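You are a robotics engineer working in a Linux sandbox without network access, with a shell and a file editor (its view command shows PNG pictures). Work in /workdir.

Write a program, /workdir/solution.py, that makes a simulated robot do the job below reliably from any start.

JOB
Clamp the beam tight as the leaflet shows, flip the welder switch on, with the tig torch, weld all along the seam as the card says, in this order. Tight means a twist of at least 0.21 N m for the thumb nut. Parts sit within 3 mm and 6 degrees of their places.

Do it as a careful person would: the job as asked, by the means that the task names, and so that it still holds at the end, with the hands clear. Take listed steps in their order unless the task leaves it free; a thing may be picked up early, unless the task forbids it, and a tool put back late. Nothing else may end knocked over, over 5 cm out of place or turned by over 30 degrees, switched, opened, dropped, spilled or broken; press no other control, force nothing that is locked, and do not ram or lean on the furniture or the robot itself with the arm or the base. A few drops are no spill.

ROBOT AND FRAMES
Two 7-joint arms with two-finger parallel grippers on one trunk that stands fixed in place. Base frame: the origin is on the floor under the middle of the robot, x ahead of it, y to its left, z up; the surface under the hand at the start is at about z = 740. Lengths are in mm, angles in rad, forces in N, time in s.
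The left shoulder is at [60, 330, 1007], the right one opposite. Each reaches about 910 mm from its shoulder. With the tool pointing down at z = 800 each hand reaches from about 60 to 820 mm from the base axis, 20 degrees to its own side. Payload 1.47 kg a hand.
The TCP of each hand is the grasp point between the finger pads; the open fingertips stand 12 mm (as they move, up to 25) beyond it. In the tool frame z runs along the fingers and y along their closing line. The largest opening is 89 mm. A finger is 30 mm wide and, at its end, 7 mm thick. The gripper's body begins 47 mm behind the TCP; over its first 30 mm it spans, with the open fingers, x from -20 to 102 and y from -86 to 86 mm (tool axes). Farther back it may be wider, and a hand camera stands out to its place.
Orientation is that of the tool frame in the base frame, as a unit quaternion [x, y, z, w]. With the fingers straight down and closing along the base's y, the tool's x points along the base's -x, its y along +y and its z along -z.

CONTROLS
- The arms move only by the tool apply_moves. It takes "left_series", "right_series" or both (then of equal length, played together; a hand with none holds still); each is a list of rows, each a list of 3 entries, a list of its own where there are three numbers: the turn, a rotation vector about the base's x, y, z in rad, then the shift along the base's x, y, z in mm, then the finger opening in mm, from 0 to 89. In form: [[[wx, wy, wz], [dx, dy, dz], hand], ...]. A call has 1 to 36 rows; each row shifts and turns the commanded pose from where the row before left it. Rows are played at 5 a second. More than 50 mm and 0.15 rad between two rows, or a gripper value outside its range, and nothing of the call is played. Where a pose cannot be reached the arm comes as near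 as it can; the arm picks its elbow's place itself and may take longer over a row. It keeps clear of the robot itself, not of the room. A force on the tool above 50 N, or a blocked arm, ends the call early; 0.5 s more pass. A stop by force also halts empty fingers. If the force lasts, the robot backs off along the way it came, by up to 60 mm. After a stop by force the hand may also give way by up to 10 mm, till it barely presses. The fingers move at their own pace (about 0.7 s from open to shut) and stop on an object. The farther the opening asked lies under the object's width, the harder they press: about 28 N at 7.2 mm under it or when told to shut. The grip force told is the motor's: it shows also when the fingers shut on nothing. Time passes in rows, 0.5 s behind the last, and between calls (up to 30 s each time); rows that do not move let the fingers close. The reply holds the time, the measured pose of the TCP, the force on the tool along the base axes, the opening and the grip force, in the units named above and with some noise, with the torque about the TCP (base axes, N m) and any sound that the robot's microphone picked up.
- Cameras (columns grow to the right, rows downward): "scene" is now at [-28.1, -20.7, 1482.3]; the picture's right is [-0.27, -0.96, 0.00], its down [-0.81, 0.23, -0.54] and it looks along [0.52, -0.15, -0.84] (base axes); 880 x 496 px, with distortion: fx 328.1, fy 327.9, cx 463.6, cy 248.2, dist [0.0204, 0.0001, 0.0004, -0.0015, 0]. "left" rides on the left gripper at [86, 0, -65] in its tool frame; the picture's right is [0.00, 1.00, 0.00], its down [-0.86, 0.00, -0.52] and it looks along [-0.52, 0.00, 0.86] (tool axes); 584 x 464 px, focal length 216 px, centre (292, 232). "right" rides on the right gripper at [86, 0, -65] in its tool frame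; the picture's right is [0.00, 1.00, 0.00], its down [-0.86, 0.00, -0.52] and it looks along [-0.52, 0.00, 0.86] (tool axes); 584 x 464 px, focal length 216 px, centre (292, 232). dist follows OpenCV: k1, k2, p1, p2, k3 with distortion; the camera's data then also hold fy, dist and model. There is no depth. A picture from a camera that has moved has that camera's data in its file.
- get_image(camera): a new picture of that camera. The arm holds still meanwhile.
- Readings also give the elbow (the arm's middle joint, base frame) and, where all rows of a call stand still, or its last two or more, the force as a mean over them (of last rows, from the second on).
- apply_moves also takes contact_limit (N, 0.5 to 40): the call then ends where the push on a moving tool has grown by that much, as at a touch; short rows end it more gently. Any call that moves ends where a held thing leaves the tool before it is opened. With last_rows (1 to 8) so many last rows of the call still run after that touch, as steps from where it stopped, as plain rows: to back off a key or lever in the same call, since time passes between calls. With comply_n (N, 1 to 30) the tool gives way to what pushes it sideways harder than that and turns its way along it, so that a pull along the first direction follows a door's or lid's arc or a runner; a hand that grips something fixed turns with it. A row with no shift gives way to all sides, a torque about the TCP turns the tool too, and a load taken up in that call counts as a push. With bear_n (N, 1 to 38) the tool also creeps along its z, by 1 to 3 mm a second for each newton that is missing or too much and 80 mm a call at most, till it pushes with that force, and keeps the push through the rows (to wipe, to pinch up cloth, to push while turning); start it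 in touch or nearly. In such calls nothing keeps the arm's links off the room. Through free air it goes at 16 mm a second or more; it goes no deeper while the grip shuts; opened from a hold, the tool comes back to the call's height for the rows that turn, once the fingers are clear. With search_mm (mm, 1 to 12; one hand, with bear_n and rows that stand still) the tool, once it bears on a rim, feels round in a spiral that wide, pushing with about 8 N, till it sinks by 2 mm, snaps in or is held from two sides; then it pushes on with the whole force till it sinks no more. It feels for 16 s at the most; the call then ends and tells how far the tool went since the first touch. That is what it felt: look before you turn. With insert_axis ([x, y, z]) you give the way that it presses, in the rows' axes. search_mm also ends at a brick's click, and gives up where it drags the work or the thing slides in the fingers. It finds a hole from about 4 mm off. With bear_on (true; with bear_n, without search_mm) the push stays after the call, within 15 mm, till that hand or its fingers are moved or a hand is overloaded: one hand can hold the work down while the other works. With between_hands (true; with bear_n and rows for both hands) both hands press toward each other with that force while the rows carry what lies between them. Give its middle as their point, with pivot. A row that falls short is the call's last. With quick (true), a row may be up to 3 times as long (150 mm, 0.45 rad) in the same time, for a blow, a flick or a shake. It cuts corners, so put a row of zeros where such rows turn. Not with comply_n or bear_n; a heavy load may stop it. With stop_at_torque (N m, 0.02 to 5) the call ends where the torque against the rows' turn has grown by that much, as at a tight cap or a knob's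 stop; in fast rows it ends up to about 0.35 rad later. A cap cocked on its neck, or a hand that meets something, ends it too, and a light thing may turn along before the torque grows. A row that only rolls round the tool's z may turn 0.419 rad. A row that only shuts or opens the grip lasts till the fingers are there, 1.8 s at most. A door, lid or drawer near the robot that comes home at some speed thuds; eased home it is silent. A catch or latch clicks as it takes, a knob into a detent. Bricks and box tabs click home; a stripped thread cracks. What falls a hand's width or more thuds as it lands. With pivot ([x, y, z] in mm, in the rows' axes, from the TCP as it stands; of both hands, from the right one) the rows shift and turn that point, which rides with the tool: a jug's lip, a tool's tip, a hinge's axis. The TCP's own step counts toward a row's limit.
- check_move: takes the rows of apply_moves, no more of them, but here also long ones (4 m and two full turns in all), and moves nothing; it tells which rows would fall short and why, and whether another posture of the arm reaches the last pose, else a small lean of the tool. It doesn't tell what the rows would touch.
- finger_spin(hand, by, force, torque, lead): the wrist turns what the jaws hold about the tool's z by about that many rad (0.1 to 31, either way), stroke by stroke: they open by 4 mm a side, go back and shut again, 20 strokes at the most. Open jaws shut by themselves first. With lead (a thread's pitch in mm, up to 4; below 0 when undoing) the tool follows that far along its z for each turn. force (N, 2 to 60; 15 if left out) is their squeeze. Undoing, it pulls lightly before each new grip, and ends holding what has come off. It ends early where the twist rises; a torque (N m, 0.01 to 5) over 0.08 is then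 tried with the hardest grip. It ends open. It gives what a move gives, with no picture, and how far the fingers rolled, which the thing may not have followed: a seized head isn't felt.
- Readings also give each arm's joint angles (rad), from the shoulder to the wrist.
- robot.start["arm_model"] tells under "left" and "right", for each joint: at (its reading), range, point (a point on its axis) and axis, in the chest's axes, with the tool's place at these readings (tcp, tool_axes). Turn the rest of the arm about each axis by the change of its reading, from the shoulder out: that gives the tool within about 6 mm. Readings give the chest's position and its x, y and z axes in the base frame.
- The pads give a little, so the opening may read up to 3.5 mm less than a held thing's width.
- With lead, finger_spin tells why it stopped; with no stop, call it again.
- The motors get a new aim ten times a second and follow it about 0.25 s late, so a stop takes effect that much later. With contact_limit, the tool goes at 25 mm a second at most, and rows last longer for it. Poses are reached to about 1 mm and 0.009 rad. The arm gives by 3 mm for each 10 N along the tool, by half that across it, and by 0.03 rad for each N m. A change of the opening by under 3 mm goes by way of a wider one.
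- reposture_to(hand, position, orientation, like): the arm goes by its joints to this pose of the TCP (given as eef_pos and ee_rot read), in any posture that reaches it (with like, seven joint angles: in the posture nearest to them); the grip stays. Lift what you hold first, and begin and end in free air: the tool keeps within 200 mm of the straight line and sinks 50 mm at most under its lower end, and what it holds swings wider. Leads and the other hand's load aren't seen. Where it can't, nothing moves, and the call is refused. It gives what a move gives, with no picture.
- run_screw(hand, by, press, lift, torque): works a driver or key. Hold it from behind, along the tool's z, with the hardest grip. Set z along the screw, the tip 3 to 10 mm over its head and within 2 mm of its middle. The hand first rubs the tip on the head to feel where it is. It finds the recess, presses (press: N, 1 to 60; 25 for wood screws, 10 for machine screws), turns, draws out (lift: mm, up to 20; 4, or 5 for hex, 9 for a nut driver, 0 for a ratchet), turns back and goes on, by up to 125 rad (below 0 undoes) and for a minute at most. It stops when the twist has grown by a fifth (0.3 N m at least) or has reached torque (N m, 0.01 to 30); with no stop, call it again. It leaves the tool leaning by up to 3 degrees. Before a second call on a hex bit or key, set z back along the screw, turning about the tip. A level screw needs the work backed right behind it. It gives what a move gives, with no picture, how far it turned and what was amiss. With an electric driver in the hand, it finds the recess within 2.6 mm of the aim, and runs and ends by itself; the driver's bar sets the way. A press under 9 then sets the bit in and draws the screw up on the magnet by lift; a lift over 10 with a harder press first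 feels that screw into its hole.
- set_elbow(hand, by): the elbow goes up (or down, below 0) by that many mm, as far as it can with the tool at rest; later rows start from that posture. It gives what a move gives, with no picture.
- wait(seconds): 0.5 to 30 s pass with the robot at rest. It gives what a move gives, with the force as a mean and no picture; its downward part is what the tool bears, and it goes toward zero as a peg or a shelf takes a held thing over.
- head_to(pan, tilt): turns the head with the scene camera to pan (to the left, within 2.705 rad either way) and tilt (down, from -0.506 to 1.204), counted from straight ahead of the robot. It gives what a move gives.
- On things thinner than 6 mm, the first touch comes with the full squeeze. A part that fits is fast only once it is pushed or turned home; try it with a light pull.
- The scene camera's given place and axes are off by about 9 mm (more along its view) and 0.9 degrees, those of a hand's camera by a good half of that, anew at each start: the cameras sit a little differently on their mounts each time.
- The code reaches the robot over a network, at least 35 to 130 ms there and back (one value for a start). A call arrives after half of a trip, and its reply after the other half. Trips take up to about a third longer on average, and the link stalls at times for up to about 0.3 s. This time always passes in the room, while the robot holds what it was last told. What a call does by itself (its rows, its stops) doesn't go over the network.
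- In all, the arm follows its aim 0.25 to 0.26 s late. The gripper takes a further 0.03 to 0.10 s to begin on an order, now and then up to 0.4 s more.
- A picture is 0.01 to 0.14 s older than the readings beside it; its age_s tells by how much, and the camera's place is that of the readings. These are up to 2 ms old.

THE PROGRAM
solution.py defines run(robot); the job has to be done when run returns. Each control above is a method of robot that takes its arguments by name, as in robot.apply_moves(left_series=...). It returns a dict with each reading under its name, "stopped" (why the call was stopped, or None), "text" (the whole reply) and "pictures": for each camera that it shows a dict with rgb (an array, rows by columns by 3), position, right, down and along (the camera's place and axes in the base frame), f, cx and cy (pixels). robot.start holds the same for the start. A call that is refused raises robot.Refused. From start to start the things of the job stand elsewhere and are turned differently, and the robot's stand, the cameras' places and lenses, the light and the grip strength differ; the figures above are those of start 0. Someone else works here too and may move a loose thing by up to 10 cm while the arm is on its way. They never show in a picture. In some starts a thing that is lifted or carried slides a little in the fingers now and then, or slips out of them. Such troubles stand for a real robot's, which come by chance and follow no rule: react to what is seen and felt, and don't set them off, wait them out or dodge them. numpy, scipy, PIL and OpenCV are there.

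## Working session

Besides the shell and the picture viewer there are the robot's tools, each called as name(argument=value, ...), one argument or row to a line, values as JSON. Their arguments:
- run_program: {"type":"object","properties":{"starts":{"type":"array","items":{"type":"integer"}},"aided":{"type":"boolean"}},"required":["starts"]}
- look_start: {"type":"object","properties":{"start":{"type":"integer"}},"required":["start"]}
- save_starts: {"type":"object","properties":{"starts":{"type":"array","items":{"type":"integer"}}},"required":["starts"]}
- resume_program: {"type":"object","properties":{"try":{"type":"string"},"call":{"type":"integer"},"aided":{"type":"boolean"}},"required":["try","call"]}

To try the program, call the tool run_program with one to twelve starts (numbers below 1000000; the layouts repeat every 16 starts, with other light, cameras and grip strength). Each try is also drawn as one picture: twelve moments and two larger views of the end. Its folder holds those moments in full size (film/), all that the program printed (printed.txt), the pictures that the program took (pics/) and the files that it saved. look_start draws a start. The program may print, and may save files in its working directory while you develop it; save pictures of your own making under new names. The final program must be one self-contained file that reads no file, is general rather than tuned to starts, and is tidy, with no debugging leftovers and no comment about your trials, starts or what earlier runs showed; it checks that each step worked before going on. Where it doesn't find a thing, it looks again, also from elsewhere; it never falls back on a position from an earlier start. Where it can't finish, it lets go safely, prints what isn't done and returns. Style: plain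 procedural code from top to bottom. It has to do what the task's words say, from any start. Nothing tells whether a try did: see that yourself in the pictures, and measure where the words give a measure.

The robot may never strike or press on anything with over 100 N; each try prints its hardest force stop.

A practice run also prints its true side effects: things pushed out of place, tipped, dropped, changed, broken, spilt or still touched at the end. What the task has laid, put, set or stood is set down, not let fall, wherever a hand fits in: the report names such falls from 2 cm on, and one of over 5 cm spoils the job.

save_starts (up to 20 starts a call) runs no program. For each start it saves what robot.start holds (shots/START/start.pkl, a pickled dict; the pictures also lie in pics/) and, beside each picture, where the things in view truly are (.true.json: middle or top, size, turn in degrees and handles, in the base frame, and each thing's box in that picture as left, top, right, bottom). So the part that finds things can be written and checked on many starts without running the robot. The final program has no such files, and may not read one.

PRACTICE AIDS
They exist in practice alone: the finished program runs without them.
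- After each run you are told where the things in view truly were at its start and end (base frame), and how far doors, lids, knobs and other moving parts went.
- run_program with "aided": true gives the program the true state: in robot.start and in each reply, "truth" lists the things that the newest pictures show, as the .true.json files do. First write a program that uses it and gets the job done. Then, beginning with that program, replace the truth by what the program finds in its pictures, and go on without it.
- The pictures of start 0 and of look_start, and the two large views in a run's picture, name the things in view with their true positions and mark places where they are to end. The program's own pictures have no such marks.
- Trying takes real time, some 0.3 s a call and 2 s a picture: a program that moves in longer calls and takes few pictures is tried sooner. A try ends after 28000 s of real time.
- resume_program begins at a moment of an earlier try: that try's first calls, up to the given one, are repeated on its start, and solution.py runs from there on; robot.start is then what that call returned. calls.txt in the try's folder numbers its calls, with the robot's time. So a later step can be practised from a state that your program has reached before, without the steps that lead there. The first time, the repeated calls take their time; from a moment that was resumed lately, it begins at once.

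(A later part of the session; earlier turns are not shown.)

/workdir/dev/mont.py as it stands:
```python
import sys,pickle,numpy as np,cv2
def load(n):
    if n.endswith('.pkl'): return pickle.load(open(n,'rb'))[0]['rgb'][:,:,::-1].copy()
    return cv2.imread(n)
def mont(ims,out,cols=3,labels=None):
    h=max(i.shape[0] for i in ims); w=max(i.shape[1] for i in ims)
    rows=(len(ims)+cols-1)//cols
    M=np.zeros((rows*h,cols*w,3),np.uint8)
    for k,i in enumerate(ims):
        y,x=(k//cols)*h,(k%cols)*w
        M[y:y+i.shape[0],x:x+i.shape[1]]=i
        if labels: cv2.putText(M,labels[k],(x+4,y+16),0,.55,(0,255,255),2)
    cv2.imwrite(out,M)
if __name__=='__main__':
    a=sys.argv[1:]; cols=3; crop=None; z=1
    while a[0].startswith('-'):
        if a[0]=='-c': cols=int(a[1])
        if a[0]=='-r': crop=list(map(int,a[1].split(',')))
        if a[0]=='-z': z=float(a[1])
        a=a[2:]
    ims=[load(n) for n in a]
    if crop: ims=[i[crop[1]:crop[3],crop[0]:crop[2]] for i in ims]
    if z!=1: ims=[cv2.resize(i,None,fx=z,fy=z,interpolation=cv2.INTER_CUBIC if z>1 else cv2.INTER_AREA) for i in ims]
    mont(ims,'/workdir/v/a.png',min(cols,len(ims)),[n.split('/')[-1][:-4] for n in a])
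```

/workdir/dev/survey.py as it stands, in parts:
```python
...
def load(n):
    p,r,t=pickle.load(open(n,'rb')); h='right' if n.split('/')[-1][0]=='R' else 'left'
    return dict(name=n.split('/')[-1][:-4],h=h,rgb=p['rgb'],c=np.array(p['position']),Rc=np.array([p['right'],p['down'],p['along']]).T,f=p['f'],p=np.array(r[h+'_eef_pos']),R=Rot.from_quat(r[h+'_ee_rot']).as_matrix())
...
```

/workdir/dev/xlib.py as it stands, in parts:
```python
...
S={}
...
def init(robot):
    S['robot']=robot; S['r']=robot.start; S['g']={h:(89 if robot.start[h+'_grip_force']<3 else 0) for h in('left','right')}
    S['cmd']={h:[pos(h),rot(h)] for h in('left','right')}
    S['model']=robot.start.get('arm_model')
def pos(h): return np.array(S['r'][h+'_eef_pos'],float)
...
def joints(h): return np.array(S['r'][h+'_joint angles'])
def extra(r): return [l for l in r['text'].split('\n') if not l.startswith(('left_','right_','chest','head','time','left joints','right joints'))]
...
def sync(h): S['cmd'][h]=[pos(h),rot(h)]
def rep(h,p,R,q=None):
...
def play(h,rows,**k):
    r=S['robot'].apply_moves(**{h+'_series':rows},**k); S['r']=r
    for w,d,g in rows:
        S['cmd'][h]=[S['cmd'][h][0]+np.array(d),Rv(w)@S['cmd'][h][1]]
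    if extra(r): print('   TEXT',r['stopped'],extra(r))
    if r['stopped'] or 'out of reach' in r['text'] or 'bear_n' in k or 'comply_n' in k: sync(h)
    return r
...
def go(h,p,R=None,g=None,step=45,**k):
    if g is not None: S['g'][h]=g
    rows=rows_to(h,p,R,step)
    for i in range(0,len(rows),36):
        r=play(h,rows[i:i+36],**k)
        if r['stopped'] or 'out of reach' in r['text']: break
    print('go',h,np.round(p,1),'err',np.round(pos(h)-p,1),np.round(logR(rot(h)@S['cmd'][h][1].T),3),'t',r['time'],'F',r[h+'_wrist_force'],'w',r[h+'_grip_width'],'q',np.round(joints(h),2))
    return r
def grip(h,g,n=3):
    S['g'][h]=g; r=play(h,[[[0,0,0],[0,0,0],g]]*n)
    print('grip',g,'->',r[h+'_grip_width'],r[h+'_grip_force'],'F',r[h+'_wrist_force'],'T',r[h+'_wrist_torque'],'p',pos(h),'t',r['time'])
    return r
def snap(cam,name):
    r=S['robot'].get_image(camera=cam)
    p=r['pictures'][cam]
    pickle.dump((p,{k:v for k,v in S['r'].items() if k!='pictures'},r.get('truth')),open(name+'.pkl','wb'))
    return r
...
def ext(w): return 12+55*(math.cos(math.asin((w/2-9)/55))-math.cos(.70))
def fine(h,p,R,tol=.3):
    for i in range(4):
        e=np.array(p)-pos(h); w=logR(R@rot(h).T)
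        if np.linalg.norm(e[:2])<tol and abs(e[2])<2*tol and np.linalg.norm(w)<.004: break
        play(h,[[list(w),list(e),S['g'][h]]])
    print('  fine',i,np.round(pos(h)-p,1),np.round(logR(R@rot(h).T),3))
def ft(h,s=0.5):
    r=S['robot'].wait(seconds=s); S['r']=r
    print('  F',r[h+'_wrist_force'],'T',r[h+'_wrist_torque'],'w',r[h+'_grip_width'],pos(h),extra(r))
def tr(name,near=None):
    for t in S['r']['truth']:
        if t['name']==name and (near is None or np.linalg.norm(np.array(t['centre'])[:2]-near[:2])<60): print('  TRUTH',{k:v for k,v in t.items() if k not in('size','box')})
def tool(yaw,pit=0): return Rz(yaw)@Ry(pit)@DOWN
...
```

```bash
cd /workdir/runs; grep -v '^go\|^rep' $(ls -d */ | tail -1)printed.txt | cut -c1-330 | sed "s/'name': //; s/'centre': //"
```

```text
  fine 3 [-0.8  0.9  0.1] [ 0.    -0.003 -0.002]
  F [0.9, -0.2, 0.9] T [0.02, -0.01, 0.0] w 48.8 [540.2 369.9 778.4] []
grip 0 -> 24.8 27.6 F [-0.2, 0.2, 0.5] T [-0.02, -0.02, 0.0] p [540.2 369.8 778.1] t 13.0
  F [-0.4, 0.1, -0.4] T [0.02, -0.06, 0.0] w 24.8 [541.  369.2 858.4] []
  TRUTH {'run-off piece', [541.0, 369.0, 833.0], 'yaw': -83.0, 'tilt': 0, 'foot_top_z': [821.0, 846.0]}
  fine 3 [-0.3 -0.1 -0.2] [-0.002 -0.004 -0.   ]
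   TEXT stopped in row 8 (left hand): the force on the tool changed by as much as was asked; the commanded pose now lies on the row's line, as far along as the tool got ["stopped in row 8 (left hand): the force on the tool changed by as much as was asked; the commanded pose now lies on the row's line, as far along as the tool go
  F [0.1, -1.9, 0.8] T [-0.03, -0.04, -0.01] w 24.8 [464.1 191.4 789.9] []
  TRUTH {'run-off piece', [465.0, 191.0, 765.0], 'yaw': 0.0, 'tilt': 0, 'foot_top_z': [752.0, 777.0]}
  F [0.6, -0.1, -0.9] T [0.0, 0.0, -0.01] w 24.8 [464.1 191.5 790.8] []
   TEXT stopped in row 7 (left hand): the force on the tool changed by as much as was asked; the commanded pose now lies on the row's line, as far along as the tool got ["stopped in row 7 (left hand): the force on the tool changed by as much as was asked; the commanded pose now lies on the row's line, as far along as the tool go
  F [-0.2, 0.2, -0.3] T [-0.04, 0.0, -0.01] w 24.8 [464.  194.  791.1] []
  TRUTH {'run-off piece', [464.0, 194.0, 766.0], 'yaw': 0.0, 'tilt': 0, 'foot_top_z': [754.0, 779.0]}
grip 36 -> 36.0 0.0 F [0.0, 0.4, -0.3] T [-0.01, 0.0, 0.03] p [464.  194.  791.1] t 32.5
  TRUTH {'run-off piece', [464.0, 194.0, 764.0], 'yaw': 0.0, 'tilt': 0, 'foot_top_z': [752.0, 777.0]}
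  fine 3 [ 0.7 -0.1  0.4] [ 0.004  0.002 -0.004]
  F [0.5, 0.6, -0.5] T [0.02, 0.07, 0.05] w 48.5 [345.7 442.  778.7] []
grip 0 -> 24.7 28.1 F [-0.4, -0.5, -0.3] T [-0.01, 0.0, -0.01] p [345.7 442.  778.6] t 44.6
  F [-0.4, -0.3, -0.4] T [0.01, 0.03, 0.01] w 24.7 [345.6 443.1 858.4] []
  TRUTH {'run-off piece', [346.0, 443.0, 832.0], 'yaw': 108.0, 'tilt': 0, 'foot_top_z': [820.0, 845.0]}
  fine 3 [0.6 0.5 1.1] [-0.    -0.002 -0.006]
   TEXT stopped in row 8 (left hand): the force on the tool changed by as much as was asked; the commanded pose now lies on the row's line, as far along as the tool got ["stopped in row 8 (left hand): the force on the tool changed by as much as was asked; the commanded pose now lies on the row's line, as far along as the tool go
  F [0.3, 0.1, 0.3] T [-0.01, 0.01, 0.01] w 24.7 [ 465.7 -231.6  790.9] []
  TRUTH {'run-off piece', [466.0, -232.0, 765.0], 'yaw': -180.0, 'tilt': 0, 'foot_top_z': [752.0, 777.0]}
  F [-0.4, 0.4, -0.8] T [0.01, 0.02, 0.03] w 24.7 [ 465.6 -231.3  792. ] []
   TEXT stopped in row 7 (left hand): the force on the tool changed by as much as was asked; the commanded pose now lies on the row's line, as far along as the tool got ["stopped in row 7 (left hand): the force on the tool changed by as much as was asked; the commanded pose now lies on the row's line, as far along as the tool go
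  F [-0.3, 1.3, -0.5] T [0.06, 0.01, 0.0] w 24.7 [ 465.7 -233.4  791.6] []
  TRUTH {'run-off piece', [466.0, -233.0, 765.0], 'yaw': -180.0, 'tilt': 0, 'foot_top_z': [753.0, 778.0]}
grip 36 -> 36.0 0.1 F [0.0, -0.4, 0.3] T [0.0, -0.04, 0.03] p [ 465.8 -233.4  791.7] t 64.9
  TRUTH {'run-off piece', [466.0, -233.0, 764.0], 'yaw': -180.0, 'tilt': 0, 'foot_top_z': [752.0, 777.0]}
  fine 3 [-0.2 -0.1 -0.4] [ 0.003 -0.    -0.004]
  F [-0.7, 0.3, 0.3] T [0.02, -0.01, 0.0] w 49.2 [345.   19.9 778.4] []
grip 0 -> 25.3 28.2 F [-0.5, -0.8, -1.0] T [-0.17, -0.01, 0.01] p [344.8  20.9 778.5] t 77.0
  F [0.4, 0.9, -4.2] T [0.03, -0.01, -0.01] w 25.0 [345.   20.9 864.1] []
  TRUTH {'long box tube', [344.0, -2.0, 838.0], 'yaw': -93.0, 'tilt': 0, 'foot_top_z': [825.0, 851.0]}
  fine 3 [-0.2  0.5  0.5] [ 0.001  0.001 -0.006]
  F [-0.4, 0.2, -3.6] T [0.06, -0.01, -0.02] w 25.0 [477.6   2.4 823.3] []
  TRUTH {'long box tube', [478.0, -21.0, 797.0], 'yaw': -90.0, 'tilt': 0, 'foot_top_z': [785.0, 810.0]}
   TEXT stopped in row 16 (left hand): the force on the tool changed by as much as was asked; the commanded pose now lies on the row's line, as far along as the tool got ["stopped in row 16 (left hand): the force on the tool changed by as much as was asked; the commanded pose now lies on the row's line, as far along as the tool 
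  F [-0.3, 0.5, -2.9] T [0.24, -0.01, 0.02] w 25.0 [477.8   2.6 794.9] []
  TRUTH {'long box tube', [478.0, -21.0, 770.0], 'yaw': -90.0, 'tilt': 1, 'foot_top_z': [752.0, 787.0]}
grip 32 -> 31.6 0.1 F [0.2, -0.7, 0.2] T [-0.01, 0.04, 0.0] p [477.6   1.6 795.7] t 92.8
  TRUTH {'long box tube', [478.0, -21.0, 764.0], 'yaw': -90.0, 'tilt': 0, 'foot_top_z': [752.0, 777.0]}
  fine 3 [ 0.4 -0.3  0.2] [-0.003  0.    -0.001]
  F [0.1, 0.8, 0.0] T [0.0, -0.02, 0.0] w 48.7 [273.6 -22.3 778.8] []
grip 0 -> 25.0 28.0 F [-0.2, 0.4, 0.3] T [0.0, -0.02, -0.01] p [273.5 -22.4 778.9] t 103.0
  F [-0.1, 0.1, -4.5] T [0.07, 0.01, 0.01] w 25.0 [272.  -21.7 863.4] []
  TRUTH {'long box tube', [270.0, -43.0, 837.0], 'yaw': -96.0, 'tilt': 0, 'foot_top_z': [824.0, 850.0]}
  fine 3 [-0.3 -0.2  0.1] [-0.004  0.001  0.006]
  F [-0.6, 0.6, -5.1] T [0.06, 0.04, 0.04] w 25.0 [451.9   2.2 823.3] []
  TRUTH {'long box tube', [452.0, -19.0, 797.0], 'yaw': -90.0, 'tilt': 0, 'foot_top_z': [784.0, 809.0]}
  TRUTH {'long box tube', [478.0, -21.0, 764.0], 'yaw': -90.0, 'tilt': 0, 'foot_top_z': [752.0, 777.0]}
   TEXT stopped in row 12 (left hand): the force on the tool changed by as much as was asked; the commanded pose now lies on the row's line, as far along as the tool got ["stopped in row 12 (left hand): the force on the tool changed by as much as was asked; the commanded pose now lies on the row's line, as far along as the tool 
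  F [-0.6, 1.0, -3.8] T [0.1, 0.01, -0.02] w 25.0 [452.1   2.  802.1] []
  TRUTH {'long box tube', [452.0, -19.0, 776.0], 'yaw': -90.0, 'tilt': 0, 'foot_top_z': [763.0, 788.0]}
  TRUTH {'long box tube', [478.0, -21.0, 764.0], 'yaw': -90.0, 'tilt': 0, 'foot_top_z': [752.0, 777.0]}
grip 32 -> 31.7 0.1 F [0.1, -0.1, 1.2] T [0.0, -0.02, 0.01] p [452.5   1.6 801.9] t 118.1
  TRUTH {'long box tube', [452.0, -19.0, 764.0], 'yaw': -90.0, 'tilt': 0, 'foot_top_z': [752.0, 777.0]}
  TRUTH {'long box tube', [478.0, -21.0, 764.0], 'yaw': -90.0, 'tilt': 0, 'foot_top_z': [752.0, 777.0]}
  fine 3 [-0.4 -0.2  0. ] [ 0.001  0.007 -0.001]
  F [-0.7, 0.1, -0.3] T [-0.02, -0.02, 0.0] w 47.3 [534.6 289.9 767.8] []
grip 0 -> 24.3 27.9 F [0.1, -0.3, 0.5] T [-0.02, 0.01, -0.02] p [534.6 289.9 767.8] t 133.2
  F [0.6, -0.1, -0.9] T [0.0, 0.0, 0.01] w 24.3 [535.  289.8 853.8] []
  TRUTH {'clamp strap', [538.0, 294.0, 833.0], 'yaw': -39.0, 'tilt': 0, 'foot_top_z': [826.0, 840.0]}
  fine 3 [ 0.5 -0.1  0.4] [ 0.008 -0.006  0.002]
  TRUTH {'clamp strap', [508.0, -20.0, 817.0], 'yaw': -90.0, 'tilt': 0, 'foot_top_z': [810.0, 825.0]}
   TEXT stopped in row 12 (left hand): the force on the tool changed by as much as was asked; the commanded pose now lies on the row's line, as far along as the tool got ["stopped in row 12 (left hand): the force on the tool changed by as much as was asked; the commanded pose now lies on the row's line, as far along as the tool 
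  F [1.5, 0.7, 0.9] T [0.0, 0.02, 0.0] w 24.3 [502.5 -20.6 818.9] []
  TRUTH {'clamp strap', [507.0, -21.0, 798.0], 'yaw': -90.0, 'tilt': 0, 'foot_top_z': [791.0, 805.0]}
grip 34 -> 34.7 0.0 F [0.3, -0.2, -0.1] T [0.0, -0.03, 0.02] p [502.5 -20.6 818.9] t 148.9
  TRUTH {'clamp strap', [507.0, -20.0, 784.0], 'yaw': -89.0, 'tilt': 0, 'foot_top_z': [777.0, 791.0]}
  fine 3 [-0.7  0.2  0. ] [ 0.004  0.006 -0.002]
  F [0.2, 1.1, 0.5] T [0.02, 0.03, -0.01] w 48.0 [370.8 304.9 767.9] []
grip 0 -> 24.1 27.7 F [-0.1, -0.1, -0.4] T [0.03, -0.01, 0.01] p [371.2 304.9 767.8] t 159.8
  F [-0.3, -0.7, -1.3] T [-0.02, -0.01, 0.02] w 24.1 [372.2 305.  853.5] []
  TRUTH {'clamp strap', [369.0, 302.0, 832.0], 'yaw': 137.0, 'tilt': 0, 'foot_top_z': [825.0, 840.0]}
  fine 3 [-0.2  0.  -0.2] [-0.    -0.002  0.002]
  TRUTH {'clamp strap', [423.0, -20.0, 817.0], 'yaw': 90.0, 'tilt': 0, 'foot_top_z': [810.0, 824.0]}
   TEXT stopped in row 18 (left hand): the force on the tool changed by as much as was asked; the commanded pose now lies on the row's line, as far along as the tool got ["stopped in row 18 (left hand): the force on the tool changed by as much as was asked; the commanded pose now lies on the row's line, as far along as the tool 
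  F [0.1, -0.1, -0.2] T [-0.02, -0.04, -0.01] w 24.1 [428.  -20.1 805. ] []
  TRUTH {'clamp strap', [423.0, -20.0, 784.0], 'yaw': 90.0, 'tilt': 0, 'foot_top_z': [777.0, 791.0]}
grip 34 -> 34.3 0.1 F [-0.2, 0.0, -0.1] T [0.01, 0.02, -0.04] p [427.8 -19.9 804.9] t 175.3
  TRUTH {'clamp strap', [423.0, -20.0, 784.0], 'yaw': 90.0, 'tilt': 0, 'foot_top_z': [777.0, 791.0]}
  fine 0 [ 0.1  0.2 -0.4] [-0.001  0.001 -0.001]
  F [0.0, -0.3, -0.4] T [0.02, 0.0, 0.0] w 53.2 [443.  377.2 768.5] []
grip 0 -> 28.1 28.1 F [-0.9, 0.4, -0.2] T [0.02, -0.03, 0.0] p [443.  377.2 768.4] t 184.7
  F [-0.3, -0.3, -0.4] T [0.01, -0.02, -0.01] w 28.1 [442.9 376.8 852.7] []
  TRUTH {'thumb nut', [443.0, 377.0, 833.0], 'yaw': 74.0, 'tilt': 2, 'foot_top_z': [824.0, 842.0]}
  fine 3 [-0.4  0.6  0.2] [ 0.  0. -0.]
  TRUTH {'thumb nut', [506.0, -19.0, 819.0], 'yaw': 164.0, 'tilt': 1, 'foot_top_z': [810.0, 828.0]}
   TEXT stopped in row 15 (left hand): the force on the tool changed by as much as was asked; the commanded pose now lies on the row's line, as far along as the tool got ["stopped in row 15 (left hand): the force on the tool changed by as much as was asked; the commanded pose now lies on the row's line, as far along as the tool 
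  F [0.3, 0.3, -0.3] T [-0.02, 0.02, -0.03] w 27.4 [507.  -19.6 826.7] []
  TRUTH {'thumb nut', [507.0, -20.0, 807.0], 'yaw': 164.0, 'tilt': 0, 'foot_top_z': [798.0, 815.0]}
SPIN 239.7 [507.  -19.8 825. ] None ['fingers rolled: 12.497', 'strokes: 5'] [ 0.061  0.621  0.714  1.777 -0.503  0.942 -2.084] 42.1
  TRUTH {'thumb nut', [507.0, -20.0, 804.0], 'yaw': 169.0, 'tilt': 0, 'foot_top_z': [796.0, 813.0]}
  TRUTH {'thumb nut', [507.0, -20.0, 804.0], 'yaw': 169.0, 'tilt': 0, 'foot_top_z': [796.0, 813.0]}
  fine 0 [ 0.1 -0.4  0.1] [ 0.     0.003 -0.001]
  F [-0.7, 0.0, 0.2] T [0.0, 0.0, -0.01] w 52.9 [344.1 364.8 768.9] []
grip 0 -> 28.0 28.0 F [0.2, 0.1, -0.1] T [0.0, 0.0, -0.01] p [344.1 364.8 768.8] t 247.3
  F [-0.8, 0.4, 0.3] T [-0.01, 0.02, -0.02] w 28.0 [343.9 364.9 853.5] []
  TRUTH {'thumb nut', [344.0, 365.0, 833.0], 'yaw': -80.0, 'tilt': 0, 'foot_top_z': [825.0, 842.0]}
  fine 3 [ 0.3 -0.3 -1.4] [-0.004  0.     0.002]
  TRUTH {'thumb nut', [423.0, -20.0, 817.0], 'yaw': 10.0, 'tilt': 0, 'foot_top_z': [809.0, 826.0]}
   TEXT stopped in row 9 (left hand): the force on the tool changed by as much as was asked; the commanded pose now lies on the row's line, as far along as the tool got ["stopped in row 9 (left hand): the force on the tool changed by as much as was asked; the commanded pose now lies on the row's line, as far along as the tool go
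  F [0.5, 1.3, -0.4] T [-0.02, 0.03, 0.01] w 28.0 [423.5 -20.4 832.2] []
  TRUTH {'thumb nut', [424.0, -20.0, 812.0], 'yaw': 10.0, 'tilt': 0, 'foot_top_z': [803.0, 821.0]}
SPIN 300.8 [423.  -19.8 829.9] None ['fingers rolled: 12.497', 'strokes: 5'] [-0.079  0.456  0.901  2.073 -0.497  0.824 -1.963] 42.2
  TRUTH {'thumb nut', [423.0, -20.0, 805.0], 'yaw': 18.0, 'tilt': 0, 'foot_top_z': [797.0, 814.0]}
  TRUTH {'thumb nut', [423.0, -20.0, 805.0], 'yaw': 18.0, 'tilt': 0, 'foot_top_z': [797.0, 814.0]}
```

```bash
cd /workdir; tail -3 runs/004_start6/calls.txt; python3 - <<'E'
import pickle
m=pickle.load(open('/workdir/shots/6/start.pkl','rb'))['arm_model']
s=open('/workdir/dev/xlib.py').read().replace("S['model']=robot.start.get('arm_model')","S['model']=robot.start.get('arm_model') or MODEL; print('model given', 'arm_model' in robot.start)")
s=s.replace("print('   TEXT',r['stopped'],extra(r))","print('   TEXT',r['time'],[e[:200].replace('the force on the tool changed by as much as was asked','CONTACT').split('; the commanded')[0] for e in extra(r)])")
open('/workdir/dev/xlib.py','w').write(s+'MODEL='+repr(m)+'\n')
E
cat dev/xlib.py > solution.py; cat >> solution.py <<'E'
def run(robot):
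    init(robot)
    J=np.array([465,-20,740.]); h='left'; U=np.array([0,0,1.]); pi=np.pi
    p=J+[42,0,56+4+ext(29)]; R=tool(pi-.7)
    rep(h,p+70*U,R); go(h,p+30*U,R,g=42); go(h,p,R,step=10)
    for k in range(3):
        r=robot.finger_spin(hand=h,by=31,lead=1.25,torque=.3); S['r']=r; sync(h); S['g'][h]=r[h+'_grip_width']
        print('SPIN',r['time'],pos(h),r['stopped'],extra(r),joints(h),r[h+'_grip_width'],list(r.keys())); tr('thumb nut',p)
        if r['stopped'] or len(extra(r))>2: break
    go(h,p+70*U,None); snap(h,'Ltight0')
    p=J+[-42,0,57+4+ext(29)]; R=tool(pi-.7+2.6)
    rep(h,p+70*U,R); go(h,p+30*U,R,g=42); go(h,p,R,step=10)
    Z=[0,0,0]
    for k in range(9):
        grip(h,0,1)
        r=play(h,[[[0,0,-.4],[0,0,-1.25*.4/2/pi],0]]*13,stop_at_torque=.15); print(r['time'],joints(h),r[h+'_wrist_torque'],r[h+'_wrist_force'],pos(h)); tr('thumb nut',p)
        if r['stopped']: break
        grip(h,40,1)
        r=play(h,[[[0,0,.4],Z,40]]*13); print(r['time'],joints(h))
    for k in range(8):
        ft(h); tr('thumb nut',p)
        if abs(S['r'][h+'_wrist_torque'][2])>.45: break
        r=play(h,[[[0,0,-.05],Z,0]]*2)
    grip(h,42,1); go(h,p+70*U,None); snap(h,'Ltight1')
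    rep(h,J+[0,330,170],tool(-pi/2)); grip(h,89,1)
    h='right'
    p=J+[-65,-440,52+ext(12)]; R=tool(pi*1.25)
    rep(h,p+120*U,R); go(h,p+50*U,R,g=40); snap(h,'Rsw0'); go(h,p,R,step=10); grip(h,0,1)
    for k in range(10):
        r=play(h,[[[0,0,-.085],Z,0]]*2,stop_at_torque=1.); print(r[h+'_wrist_torque'],r[h+'_wrist_force']); tr('welder switch')
    grip(h,40,1); go(h,p+50*U,None); snap(h,'Rsw1'); tr('welder switch'); go(h,p+120*U,None); snap('scene','sc')
    p=J+[-78,-325,76-9+ext(20)]; R=tool(pi)
    go(h,p+100*U,R); snap(h,'Rt0'); go(h,p+40*U,R,g=44); go(h,p,R,step=10); grip(h,0,1); snap(h,'Rt1'); ft(h)
    go(h,p+70*U,R,step=10); ft(h); tr('tig torch'); snap(h,'Rt2')
E
```

```text
205 300.9 s get_image
206 301.9 s apply_moves
207 302.0 s get_image
```

resume_program(
  try="004_start6",
  call=206,
  aided=true,
)

```text
start 6: the program ran to its end; ended at 521 s after 83 calls; force stops 0; side effects: none; picture: runs/005_start6/film.png
truly, at the start (base frame, mm): long box tube middle [271.0, -44.0, 752.0], turned -96.0 degrees; run-off piece middle [541.0, 369.0, 752.0], turned -83.0 degrees; clamp strap middle [368.0, 301.0, 747.0], turned 137.0 degrees; long box tube middle [344.0, -2.0, 752.0], turned -93.0 degrees; run-off piece middle [345.0, 442.0, 752.0], turned 108.0 degrees; clamp strap middle [538.0, 294.0, 747.0], turned -39.0 degrees; thumb nut middle [344.0, 365.0, 748.0], turned -80.0 degrees; thumb nut middle [443.0, 377.0, 748.0], turned 73.0 degrees; welder switch middle [400.0, -460.0, 791.0], turned to 0.0 degrees (shut 0.0, open 90.0); tig torch middle [374.0, -345.0, 804.0], turned 0.0 degrees; beam jig middle [465.0, -20.0, 772.0], turned -90.0 degrees
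truly, at the end (base frame, mm): long box tube middle [452.0, -19.0, 764.0], turned -90.0 degrees; run-off piece middle [464.0, 194.0, 764.0], turned 0.0 degrees; clamp strap middle [423.0, -20.0, 784.0], turned 90.0 degrees; long box tube middle [478.0, -21.0, 764.0], turned -90.0 degrees; run-off piece middle [466.0, -234.0, 764.0], turned -180.0 degrees; clamp strap middle [507.0, -20.0, 784.0], turned -89.0 degrees; thumb nut middle [423.0, -20.0, 799.0], turned 97.0 degrees; thumb nut middle [507.0, -20.0, 799.0], turned 138.0 degrees; welder switch middle [400.0, -460.0, 791.0], turned to 90.0 degrees (shut 0.0, open 90.0); tig torch middle [373.0, -345.0, 873.0], turned -1.0 degrees; beam jig middle [465.0, -20.0, 772.0], turned -90.0 degrees; tig lead middle [616.0, -374.0, 774.0]; leaflet middle [773.0, 331.0, 873.0], turned -81.0 degrees
truly, parts that move: welder switch turns from 0 (shut) to 90 (open) degrees: 0 at the start, 0 to 90 on the way, 90 at the end
TRUTH {'name': 'welder switch', 'centre': [400.0, -460.0, 791.0], 'handles': [[400.0, -460.0, 798.0]], 'moves': 'turns', 'axis': [0.0, 0.0, -1.0], 'pivot': [400.0, -460.0, 780.0], 'now': 77.8, 'shut_open': [0.0, 90.0]}
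   TEXT 506.4 ['heard: click']
[0.31, 0.33, 0.03] [-0.8, 0.5, 3.1]
  TRUTH {'name': 'welder switch', 'centre': [400.0, -460.0, 791.0], 'handles': [[400.0, -460.0, 798.0]], 'moves': 'turns', 'axis': [0.0, 0.0, -1.0], 'pivot': [400.0, -460.0, 780.0], 'now': 87.5, 'shut_open': [0.0, 90.0]}
   TEXT 507.5 ['stopped in row 2 (right hand): the torque grew by the amount asked']
[0.14, 0.3, 0.81] [0.3, -0.8, 0.9]
  TRUTH {'name': 'welder switch', 'centre': [400.0, -460.0, 791.0], 'handles': [[400.0, -460.0, 798.0]], 'moves': 'turns', 'axis': [0.0, 0.0, -1.0], 'pivot': [400.0, -460.0, 780.0], 'now': 90.0, 'shut_open': [0.0, 90.0]}
grip 40 -> 39.6 0.0 F [-0.3, 0.4, -0.1] T [0.03, 0.0, 0.03] p [ 400.4 -459.9  816.8] t 508.5
go right [ 400.  -460.   866.9] err [-0.1 -0.5  0.5] [-0.001 -0.002 -0.024] t 509.5 F [-0.2, -0.2, 0.7] w 39.6 q [-0.39 -0.2   0.03  2.57 -0.    0.77  0.48]
  TRUTH {'name': 'welder switch', 'centre': [400.0, -460.0, 791.0], 'handles': [[400.0, -460.0, 798.0]], 'moves': 'turns', 'axis': [0.0, 0.0, -1.0], 'pivot': [400.0, -460.0, 780.0], 'now': 90.0, 'shut_open': [0.0, 90.0]}
go right [ 400.  -460.   936.9] err [-1.3 -1.   0.4] [-0.001 -0.002 -0.024] t 510.6 F [0.5, 0.3, 0.5] w 39.6 q [-0.39 -0.33  0.02  2.46  0.    1.    0.47]
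go right [ 387.  -345.   931.9] err [-0.6 -0.2  1.2] [ 0.    -0.002 -0.022] t 512.5 F [-0.3, 0.8, 0.1] w 39.6 q [-0.12 -0.46  0.07  2.58  0.04  1.02 -0.06]
go right [ 387.  -345.   871.9] err [ 1.3 -0.5  1.2] [ 0.002  0.004 -0.022] t 513.6 F [-0.3, -0.2, 0.2] w 43.6 q [-0.12 -0.34  0.08  2.67  0.04  0.81 -0.05]
go right [ 387.  -345.   831.9] err [ 0.2 -0.5  0.7] [ 0.002  0.004 -0.022] t 515.0 F [0.2, 0.6, -0.4] w 43.6 q [-0.12 -0.24  0.08  2.72  0.03  0.66 -0.05]
grip 0 -> 20.0 28.4 F [0.9, 2.8, -0.1] T [0.05, -0.01, 0.01] p [ 387.2 -345.   832.5] t 516.4
  F [0.1, 1.3, -0.6] T [0.06, 0.03, 0.08] w 20.0 [ 387.2 -345.1  832.5] []
go right [ 387.  -345.   901.9] err [-0.9  0.  -0.1] [ 0.002  0.002 -0.022] t 519.6 F [-0.3, 0.4, -1.6] w 20.0 q [-0.12 -0.41  0.07  2.63  0.04  0.92 -0.05]
  F [-0.1, 0.1, -2.5] T [0.0, -0.01, 0.03] w 20.0 [ 386.1 -345.1  901.9] []
  TRUTH {'name': 'tig torch', 'centre': [373.0, -345.0, 873.0], 'yaw': -1.0, 'tilt': 0, 'foot_top_z': [828.0, 918.0], 'handles': [[386.0, -345.0, 886.0]]}
```

```bash
cd /workdir/runs; grep -v '^go\|^rep' $(ls -d */ | tail -1)printed.txt | sed "s/'name': //; s/'centre': //; s/'handles.*'now/now/; s/'left_eef_pos.*'head pan//" | cut -c1-430 
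```

```text
model given True
SPIN 368.8 [506.9 -20.3 820.7] None ['fingers rolled: 19.024', 'strokes: 7'] [ 0.007  0.656  0.784  1.782 -0.581  0.946 -2.985] 42.4 ['stopped', 'text', 'time', , tilt', 'fingers rolled', 'strokes', 'truth', 'pictures']
  TRUTH {'thumb nut', [507.0, -20.0, 801.0], 'yaw': 159.0, 'tilt': 0, 'foot_top_z': [792.0, 809.0]}
SPIN 412.2 [506.8 -19.3 820.5] the twist at the wrist rose to the torque asked for ['fingers rolled: 6.353', 'strokes: 5', 'stopped: the twist at the wrist rose to the torque asked for'] [ 0.36   0.525  0.353  1.803 -0.251  0.859 -0.679] 42.9 ['stopped', 'text', 'time', , tilt', 'fingers rolled', 'strokes', 'truth', 'pictures']
  TRUTH {'thumb nut', [507.0, -20.0, 799.0], 'yaw': 138.0, 'tilt': 0, 'foot_top_z': [791.0, 808.0]}
grip 0 -> 28.3 28.3 F [1.2, 0.5, 0.3] T [0.02, -0.08, 0.0] p [422.6 -19.4 826.3] t 422.0
425.2 [-2.000e-03  4.350e-01  8.130e-01  2.072e+00 -4.360e-01  8.100e-01
 -2.232e+00] [-0.01, -0.04, 0.06] [-1.3, 1.9, 2.5] [422.3 -19.7 825.3]
  TRUTH {'thumb nut', [423.0, -20.0, 804.0], 'yaw': 80.0, 'tilt': 0, 'foot_top_z': [796.0, 813.0]}
grip 40 -> 39.9 0.0 F [-0.4, 0.5, -0.3] T [0.04, -0.01, 0.01] p [423.4 -20.  824.2] t 426.2
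429.4 [ 0.784  0.305 -0.019  2.089  0.014  0.744  2.658]
grip 0 -> 28.3 28.0 F [-0.1, 0.4, 0.1] T [-0.02, 0.02, 0.01] p [423.2 -19.6 825. ] t 430.4
433.6 [-0.009  0.442  0.82   2.073 -0.45   0.806 -2.218] [0.0, 0.01, 0.02] [-1.1, -0.1, 2.7] [422.9 -20.  823.9]
  TRUTH {'thumb nut', [423.0, -20.0, 803.0], 'yaw': 142.0, 'tilt': 0, 'foot_top_z': [795.0, 812.0]}
grip 40 -> 39.6 0.1 F [0.1, -0.5, -0.1] T [-0.01, -0.03, -0.03] p [423.  -19.8 822.8] t 434.6
437.8 [ 0.782  0.309 -0.017  2.091  0.012  0.738  2.656]
grip 0 -> 28.4 28.4 F [-0.3, 0.4, -0.4] T [-0.05, 0.08, 0.05] p [423.1 -19.8 823.6] t 439.0
442.2 [ 0.016  0.435  0.792  2.075 -0.433  0.799 -2.234] [0.05, -0.01, 0.03] [-2.0, 0.8, 2.6] [422.9 -19.8 822.3]
  TRUTH {'thumb nut', [423.0, -20.0, 802.0], 'yaw': -156.0, 'tilt': 0, 'foot_top_z': [794.0, 811.0]}
grip 40 -> 39.9 0.1 F [-0.4, -0.3, 0.5] T [0.03, -0.02, 0.01] p [423.3 -20.7 821.9] t 443.2
446.4 [ 0.805  0.312 -0.038  2.091  0.021  0.737  2.655]
grip 0 -> 28.3 27.9 F [-1.0, 0.1, 0.3] T [-0.02, -0.02, 0.02] p [423.  -20.3 822.1] t 447.4
450.6 [ 0.005  0.443  0.805  2.073 -0.45   0.799 -2.218] [0.0, -0.03, -0.01] [-0.7, 0.7, 2.0] [423.4 -19.8 821.2]
  TRUTH {'thumb nut', [423.0, -20.0, 801.0], 'yaw': -94.0, 'tilt': 0, 'foot_top_z': [793.0, 810.0]}
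grip 40 -> 39.4 0.0 F [-0.3, -0.5, 1.3] T [0.01, 0.02, 0.02] p [423.3 -19.7 820.9] t 451.6
454.8 [ 0.803  0.314 -0.037  2.094  0.016  0.73   2.656]
grip 0 -> 28.4 27.4 F [-1.5, 0.7, -0.5] T [0.01, -0.01, -0.03] p [423.1 -19.7 820.7] t 455.8
459.0 [ 2.000e-03  4.490e-01  8.080e-01  2.075e+00 -4.570e-01  7.960e-01
 -2.211e+00] [0.02, 0.01, 0.0] [-0.5, 1.3, 2.8] [422.8 -19.9 819.8]
  TRUTH {'thumb nut', [423.0, -20.0, 800.0], 'yaw': -32.0, 'tilt': 0, 'foot_top_z': [792.0, 809.0]}
grip 40 -> 40.6 0.0 F [-0.1, 0.4, 0.5] T [-0.04, -0.02, 0.01] p [422.7 -20.  818.5] t 460.0
463.2 [ 0.803  0.316 -0.037  2.096  0.019  0.723  2.658]
grip 0 -> 28.1 28.9 F [0.7, 0.5, -0.4] T [0.03, 0.02, -0.01] p [423.3 -20.6 819.3] t 464.2
   TEXT 466.9 ['stopped in row 11 (left hand): the torque grew by the amount asked']
466.9 [ 0.276  0.365  0.511  2.086 -0.265  0.752 -0.791] [0.05, 0.0, -0.13] [0.1, -0.4, -0.4] [423.  -19.6 818.2]
  TRUTH {'thumb nut', [423.0, -20.0, 799.0], 'yaw': 124.0, 'tilt': 0, 'foot_top_z': [791.0, 808.0]}
  F [-1.5, 0.1, 0.5] T [0.04, -0.04, -0.04] w 27.8 [422.9 -19.6 818.2] []
  TRUTH {'thumb nut', [423.0, -20.0, 799.0], 'yaw': 124.0, 'tilt': 0, 'foot_top_z': [791.0, 808.0]}
  F [1.4, -0.1, 0.0] T [0.07, 0.14, 0.09] w 27.8 [423.  -19.6 818.2] []
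  TRUTH {'thumb nut', [423.0, -20.0, 799.0], 'yaw': 119.0, 'tilt': 0, 'foot_top_z': [791.0, 808.0]}
  F [1.3, -3.6, -0.2] T [-0.02, 0.1, 0.15] w 27.8 [423.  -19.5 818.2] []
  TRUTH {'thumb nut', [423.0, -20.0, 799.0], 'yaw': 114.0, 'tilt': 0, 'foot_top_z': [791.0, 808.0]}
  F [1.2, -1.9, 0.8] T [-0.18, -0.04, 0.16] w 27.8 [423.2 -19.3 818.1] []
  TRUTH {'thumb nut', [423.0, -20.0, 799.0], 'yaw': 109.0, 'tilt': 0, 'foot_top_z': [791.0, 808.0]}
  F [1.6, -2.8, -0.2] T [0.12, 0.06, 0.15] w 27.8 [423.3 -19.1 818.1] []
  TRUTH {'thumb nut', [423.0, -20.0, 799.0], 'yaw': 104.0, 'tilt': 0, 'foot_top_z': [791.0, 808.0]}
  F [1.3, -1.2, 0.4] T [0.2, 0.0, 0.14] w 28.0 [423.5 -19.1 818. ] []
  TRUTH {'thumb nut', [423.0, -20.0, 799.0], 'yaw': 100.0, 'tilt': 0, 'foot_top_z': [791.0, 808.0]}
  F [0.4, -0.4, 0.5] T [-0.17, -0.09, 0.22] w 28.0 [423.9 -19.1 817.8] []
  TRUTH {'thumb nut', [423.0, -20.0, 799.0], 'yaw': 98.0, 'tilt': 0, 'foot_top_z': [791.0, 808.0]}
  F [2.5, 0.3, -0.1] T [-0.02, -0.07, 0.18] w 28.4 [423.9 -19.2 817.7] []
  TRUTH {'thumb nut', [423.0, -20.0, 799.0], 'yaw': 97.0, 'tilt': 0, 'foot_top_z': [791.0, 808.0]}
grip 42 -> 42.5 0.0 F [0.8, -0.1, -0.1] T [0.01, 0.0, -0.01] p [423.8 -19.6 818.9] t 484.7
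grip 89 -> 88.7 0.0 F [-0.3, 0.1, 0.3] T [0.01, 0.01, 0.0] p [464.8 310.4 910.4] t 491.5
grip 0 -> 11.8 28.3 F [1.1, -1.9, 1.0] T [0.24, -0.31, 0.03] p [ 400.4 -459.8  816.7] t 497.4
[0.25, -0.3, 0.09] [0.2, -0.6, -0.8]
  TRUTH {'welder switch', [400.0, -460.0, 791.0], now': 9.5, 'shut_open': [0.0, 90.0]}
[0.17, -0.37, 0.08] [0.7, -0.1, 0.1]
  TRUTH {'welder switch', [400.0, -460.0, 791.0], now': 19.5, 'shut_open': [0.0, 90.0]}
[0.1, -0.37, 0.02] [-1.1, 0.2, 0.0]
  TRUTH {'welder switch', [400.0, -460.0, 791.0], now': 29.0, 'shut_open': [0.0, 90.0]}
[-0.03, -0.26, 0.05] [0.2, 0.4, 0.7]
  TRUTH {'welder switch', [400.0, -460.0, 791.0], now': 39.1, 'shut_open': [0.0, 90.0]}
[-0.16, 0.06, 0.07] [-1.3, 0.5, 0.5]
  TRUTH {'welder switch', [400.0, -460.0, 791.0], now': 48.6, 'shut_open': [0.0, 90.0]}
[-0.07, -0.44, 0.03] [1.0, 0.3, -1.3]
  TRUTH {'welder switch', [400.0, -460.0, 791.0], now': 58.3, 'shut_open': [0.0, 90.0]}
[-0.14, -0.38, 0.05] [1.8, 0.2, 0.6]
  TRUTH {'welder switch', [400.0, -460.0, 791.0], now': 68.0, 'shut_open': [0.0, 90.0]}
[0.25, 0.36, -0.02] [0.4, 0.1, 1.1]
  TRUTH {'welder switch', [400.0, -460.0, 791.0], now': 77.8, 'shut_open': [0.0, 90.0]}
   TEXT 506.4 ['heard: click']
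[0.31, 0.33, 0.03] [-0.8, 0.5, 3.1]
  TRUTH {'welder switch', [400.0, -460.0, 791.0], now': 87.5, 'shut_open': [0.0, 90.0]}
   TEXT 507.5 ['stopped in row 2 (right hand): the torque grew by the amount asked']
[0.14, 0.3, 0.81] [0.3, -0.8, 0.9]
  TRUTH {'welder switch', [400.0, -460.0, 791.0], now': 90.0, 'shut_open': [0.0, 90.0]}
grip 40 -> 39.6 0.0 F [-0.3, 0.4, -0.1] T [0.03, 0.0, 0.03] p [ 400.4 -459.9  816.8] t 508.5
  TRUTH {'welder switch', [400.0, -460.0, 791.0], now': 90.0, 'shut_open': [0.0, 90.0]}
grip 0 -> 20.0 28.4 F [0.9, 2.8, -0.1] T [0.05, -0.01, 0.01] p [ 387.2 -345.   832.5] t 516.4
  F [0.1, 1.3, -0.6] T [0.06, 0.03, 0.08] w 20.0 [ 387.2 -345.1  832.5] []
  F [-0.1, 0.1, -2.5] T [0.0, -0.01, 0.03] w 20.0 [ 386.1 -345.1  901.9] []
  TRUTH {'tig torch', [373.0, -345.0, 873.0], 'yaw': -1.0, 'tilt': 0, 'foot_top_z': [828.0, 918.0], 'handles': [[386.0, -345.0, 886.0]]}
```

```bash
cd /workdir; tail -2 runs/005_start6/calls.txt; cat > dev/weldpre.py <<'E'
def pre(robot,look=True):
    global J,U,pi,Z,TIP
    init(robot)
    J=np.array([465,-20,740.]); U=np.array([0,0,1.]); pi=np.pi; Z=[0,0,0]; h='right'
    TIP=np.array([-107.5,0,73.5]); R=tool(pi/2)
    go(h,J+[0,-200,150],R,step=30); ft(h)
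    p=J+[0,199,37]-R@TIP
    go(h,p+40*U,R,step=30); ft(h); go(h,p+8*U,R); fine(h,p+8*U,R,.5); tr('tig torch')
    if look:
        snap('right','Rw0'); snap('left','Lw0')
        go('left',J+[-60,290,110],tool(-.9)); snap('left','Lw1')
        go('left',J+[-90,230,100],tool(-.3)); snap('left','Lw2')
    go('left',J+[-90,400,200],tool(-pi/2))
    play(h,[[Z,[0,0,-.5],0]]*30,contact_limit=1.5); print(pos(h),p); tr('tig torch')
def post():
    h='right'; go(h,pos(h)+60*U,None); tr('tig torch'); go(h,J+[-78,-325,170],tool(pi),step=30); snap('scene','sc')
    for k,y in enumerate((130,0,-130)):
        (rep if k==0 else go)('left',J+[-50,y,100],tool(pi)); snap('left',f'Lb{k}')
    print([t for t in S['r']['truth'] if t['name'] not in('long box tube','run-off piece','clamp strap','thumb nut','leaflet','weld card')])
E
cat dev/xlib.py dev/weldpre.py > solution.py; cat >> solution.py <<'E'
def run(robot):
    pre(robot); h='right'
    rr=[[Z,[0,0,3.5],0]]+[[Z,[0,-400/34,0],0]]*34+[[Z,[0,0,25],0]]
    ll=[[Z,Z,89]]+[[Z,[0,0,49.9*(1 if i%4<2 else -1)],89] for i in range(34)]+[[Z,Z,89]]
    t=S['r']['time']
    r=robot.apply_moves(right_series=rr,left_series=ll,contact_limit=8); S['r']=r; sync(h); sync('left'); print(r['time']-t,extra(r),pos(h),list(r.keys())[-8:])
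    post()
E
```

```text
288 520.7 s wait
289 520.7 s get_image
```

resume_program(
  try="005_start6",
  call=288,
  aided=true,
)

```text
start 6: the program ran to its end; ended at 622 s after 27 calls; force stops 0; side effects: none; picture: runs/006_start6/film.png
truly, at the start (base frame, mm): long box tube middle [271.0, -44.0, 752.0], turned -96.0 degrees; run-off piece middle [541.0, 369.0, 752.0], turned -83.0 degrees; clamp strap middle [368.0, 301.0, 747.0], turned 137.0 degrees; long box tube middle [344.0, -2.0, 752.0], turned -93.0 degrees; run-off piece middle [345.0, 442.0, 752.0], turned 108.0 degrees; clamp strap middle [538.0, 294.0, 747.0], turned -39.0 degrees; thumb nut middle [344.0, 365.0, 748.0], turned -80.0 degrees; thumb nut middle [443.0, 377.0, 748.0], turned 73.0 degrees; welder switch middle [400.0, -460.0, 791.0], turned to 0.0 degrees (shut 0.0, open 90.0); tig torch middle [374.0, -345.0, 804.0], turned 0.0 degrees; beam jig middle [465.0, -20.0, 772.0], turned -90.0 degrees
truly, at the end (base frame, mm): long box tube middle [452.0, -19.0, 764.0], turned -90.0 degrees; run-off piece middle [464.0, 194.0, 764.0], turned 0.0 degrees; clamp strap middle [423.0, -20.0, 784.0], turned 90.0 degrees; long box tube middle [478.0, -21.0, 764.0], turned -90.0 degrees; run-off piece middle [466.0, -234.0, 764.0], turned -180.0 degrees; clamp strap middle [507.0, -20.0, 784.0], turned -89.0 degrees; thumb nut middle [423.0, -20.0, 799.0], turned 97.0 degrees; thumb nut middle [507.0, -20.0, 799.0], turned 138.0 degrees; welder switch middle [400.0, -460.0, 791.0], turned to 90.0 degrees (shut 0.0, open 90.0); tig torch middle [375.0, -345.0, 881.0], turned 0.0 degrees; beam jig middle [465.0, -20.0, 772.0], turned -90.0 degrees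; tig lead middle [614.0, -370.0, 776.0]; weld card middle [789.0, -80.0, 847.0], turned -90.0 degrees
truly, parts that move: welder switch turns from 0 (shut) to 90 (open) degrees: 0 at the start, 0 to 90 on the way, 90 at the end
t 534.6 F [-0.5, -0.6, -0.2] w 88.9 q [-0.02 -0.21  0.19  2.63  0.06  0.72  2.38]
go left [375. 210. 840.] err [-0.3 -0.1 -0.8] [ 0.002 -0.     0.001] t 536.2 F [0.4, -1.0, -0.2] w 88.9 q [-0.13 -0.26  0.52  2.69  0.2   0.69  3.06]
go left [375. 380. 940.] err [0.2 0.6 0.8] [ 0.001 -0.001 -0.   ] t 539.0 F [-0.2, 0.4, 0.3] w 88.9 q [-0.11 -0.5  -0.04  2.58 -0.03  1.05  1.44]
   TEXT 543.8 ['stopped in row 21 (right hand): CONTACT']
[464.8  72.4 848.9] [465.   71.5 850.5]
  TRUTH {'name': 'tig torch', 'centre': [465.0, 85.0, 820.0], 'yaw': -90.0, 'tilt': 0, 'foot_top_z': [775.0, 866.0], 'handles': [[465.0, 72.0, 832.0]]}
69.70000000000005 [] [ 463.9 -329.6  877.9] ['right_elbow', "left joints allow a turn about the tool's z of", "right joints allow a turn about the tool's z of", 'chest position', 'chest axes', 'head pan, tilt', 'truth', 'pictures']
go right [ 463.9 -329.6  937.9] err [ 1.1  0.3 -0.6] [ 0.001  0.001 -0.   ] t 614.5 F [0.4, -0.1, -2.2] w 20.1 q [-0.36 -0.19  0.35  2.32  0.08  1.    1.51]
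  TRUTH {'name': 'tig torch', 'centre': [465.0, -317.0, 909.0], 'yaw': -90.0, 'tilt': 0, 'foot_top_z': [863.0, 954.0], 'handles': [[465.0, -330.0, 921.0]]}
go right [ 387. -345.  910.] err [ 1.2 -0.1 -0.2] [0.002 0.002 0.004] t 617.5 F [-0.9, 0.2, -1.9] w 20.1 q [-0.14 -0.41  0.09  2.62  0.04  0.94 -0.09]
rep left [415. 110. 840.] err [-0.1 -0.7 -0.4] [ 0.004  0.004 -0.004] t 619.4 like [0.55 0.03 0.   2.41 0.   0.7  0.55] got [ 0.49  0.04  0.06  2.4  -0.    0.71  0.56] []
go left [415. -20. 840.] err [0.2 0.5 0.5] [0.004 0.002 0.   ] t 620.7 F [-0.2, -0.2, 0.6] w 88.9 q [ 0.69  0.26  0.09  2.1  -0.03  0.78  0.8 ]
go left [ 415. -150.  840.] err [-0.1  0.8  0.2] [0.002 0.004 0.   ] t 622.1 F [0.3, -0.8, 0.0] w 88.9 q [ 0.83  0.56  0.13  1.65 -0.08  0.94  0.98]
[{'name': 'welder switch', 'centre': [400.0, -460.0, 791.0], 'handles': [[400.0, -460.0, 798.0]], 'moves': 'turns', 'axis': [0.0, 0.0, -1.0], 'pivot': [400.0, -460.0, 780.0], 'now': 90.0, 'shut_open': [0.0, 90.0]}, {'name': 'tig torch', 'centre': [375.0, -345.0, 881.0], 'size': [194.0, 20.0, 90.0], 'yaw': 0.0, 'tilt': 0, 'foot_top_z': [836.0, 926.0], 'handles': [[388.0, -345.0, 893.0]]}, {'name': 'beam jig', 'centre': [465.0, -20.0, 772.0], 'size': [490.0, 144.0, 65.0], 'yaw': -90.0, 'tilt': 0, 'foot_top_z': [740.0, 805.0]}, {'name': 'tig lead', 'centre': [614.0, -370.0, 776.0], 'corners': [[473.0, -345.0, 893.0], [547.0, -474.0, 766.0], [743.0, -354.0, 743.0], [729.0, -298.0, 747.0]], 'top_z': 893.0}]
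```

```bash
cd /workdir/runs; cat $(ls -d */ | tail -1)printed.txt | sed "s/'name': //; s/'centre': //; s/'handles.*'now/now/; s/'left_eef_pos.*'head pan//" | cut -c1-330 | head -24
```

```text
model given True
go right [ 465. -220.  890.] err [1.1 0.  0.1] [-0.003 -0.     0.003] t 523.9 F [0.6, -0.2, -1.6] w 20.1 q [-0.2  -0.07  0.46  2.34  0.04  0.86  1.8 ]
  F [-0.6, 0.0, -1.6] T [0.0, 0.02, 0.06] w 20.1 [ 466.2 -220.2  890.1] []
go right [465.   71.5 890.5] err [ 1.  -1.4  1. ] [-0.003 -0.     0.001] t 527.6 F [-0.1, -0.3, -2.1] w 20.1 q [ 0.26  0.48  0.62  1.72 -0.32  1.04  2.56]
  F [-0.8, 0.7, -1.4] T [0.01, 0.01, 0.0] w 20.1 [465.4  70.2 891.8] []
go right [465.   71.5 858.5] err [ 0.5 -0.1  2.8] [ 0.    -0.003  0.003] t 529.5 F [-0.3, -0.4, -1.3] w 20.1 q [ 0.27  0.52  0.6   1.76 -0.35  0.97  2.57]
  fine 3 [-0.1  0.5  0.3] [ 0.006 -0.     0.003]
  TRUTH {'tig torch', [465.0, 85.0, 830.0], 'yaw': -90.0, 'tilt': 0, 'foot_top_z': [784.0, 876.0], 'handles': [[465.0, 72.0, 842.0]]}
go left [405. 270. 850.] err [ 0.5 -0.2 -0.1] [0.004 0.003 0.002] t 534.6 F [-0.5, -0.6, -0.2] w 88.9 q [-0.02 -0.21  0.19  2.63  0.06  0.72  2.38]
go left [375. 210. 840.] err [-0.3 -0.1 -0.8] [ 0.002 -0.     0.001] t 536.2 F [0.4, -1.0, -0.2] w 88.9 q [-0.13 -0.26  0.52  2.69  0.2   0.69  3.06]
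go left [375. 380. 940.] err [0.2 0.6 0.8] [ 0.001 -0.001 -0.   ] t 539.0 F [-0.2, 0.4, 0.3] w 88.9 q [-0.11 -0.5  -0.04  2.58 -0.03  1.05  1.44]
   TEXT 543.8 ['stopped in row 21 (right hand): CONTACT']
[464.8  72.4 848.9] [465.   71.5 850.5]
  TRUTH {'tig torch', [465.0, 85.0, 820.0], 'yaw': -90.0, 'tilt': 0, 'foot_top_z': [775.0, 866.0], 'handles': [[465.0, 72.0, 832.0]]}
69.70000000000005 [] [ 463.9 -329.6  877.9] ['right_elbow', "left joints allow a turn about the tool's z of", "right joints allow a turn about the tool's z of", 'chest position', 'chest axes', 'head pan, tilt', 'truth', 'pictures']
go right [ 463.9 -329.6  937.9] err [ 1.1  0.3 -0.6] [ 0.001  0.001 -0.   ] t 614.5 F [0.4, -0.1, -2.2] w 20.1 q [-0.36 -0.19  0.35  2.32  0.08  1.    1.51]
  TRUTH {'tig torch', [465.0, -317.0, 909.0], 'yaw': -90.0, 'tilt': 0, 'foot_top_z': [863.0, 954.0], 'handles': [[465.0, -330.0, 921.0]]}
go right [ 387. -345.  910.] err [ 1.2 -0.1 -0.2] [0.002 0.002 0.004] t 617.5 F [-0.9, 0.2, -1.9] w 20.1 q [-0.14 -0.41  0.09  2.62  0.04  0.94 -0.09]
rep left [415. 110. 840.] err [-0.1 -0.7 -0.4] [ 0.004  0.004 -0.004] t 619.4 like [0.55 0.03 0.   2.41 0.   0.7  0.55] got [ 0.49  0.04  0.06  2.4  -0.    0.71  0.56] []
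go left [415. -20. 840.] err [0.2 0.5 0.5] [0.004 0.002 0.   ] t 620.7 F [-0.2, -0.2, 0.6] w 88.9 q [ 0.69  0.26  0.09  2.1  -0.03  0.78  0.8 ]
go left [ 415. -150.  840.] err [-0.1  0.8  0.2] [0.002 0.004 0.   ] t 622.1 F [0.3, -0.8, 0.0] w 88.9 q [ 0.83  0.56  0.13  1.65 -0.08  0.94  0.98]
[{'welder switch', [400.0, -460.0, 791.0], now': 90.0, 'shut_open': [0.0, 90.0]}, {'name': 'tig torch', 'centre': [375.0, -345.0, 881.0], 'size': [194.0, 20.0, 90.0], 'yaw': 0.0, 'tilt': 0, 'foot_top_z': [836.0, 926.0], 'handles': [[388.0, -345.0, 893.0]]}, {'name': 'beam jig', 'centre': [465.0, -20.0, 772.0], 'size': [490.0, 14
```

```bash
cd /workdir/runs/006_start6; ls film; python3 ../../dev/mont.py Rw0.pkl Lw0.pkl Lw2.pkl Lb0.pkl Lb1.pkl Lb2.pkl
```

```text
00_301s.png
01_369s.png
02_412s.png
03_435s.png
04_459s.png
05_484s.png
06_484s.png
07_510s.png
08_539s.png
09_614s.png
10_618s.png
11_622s.png
```

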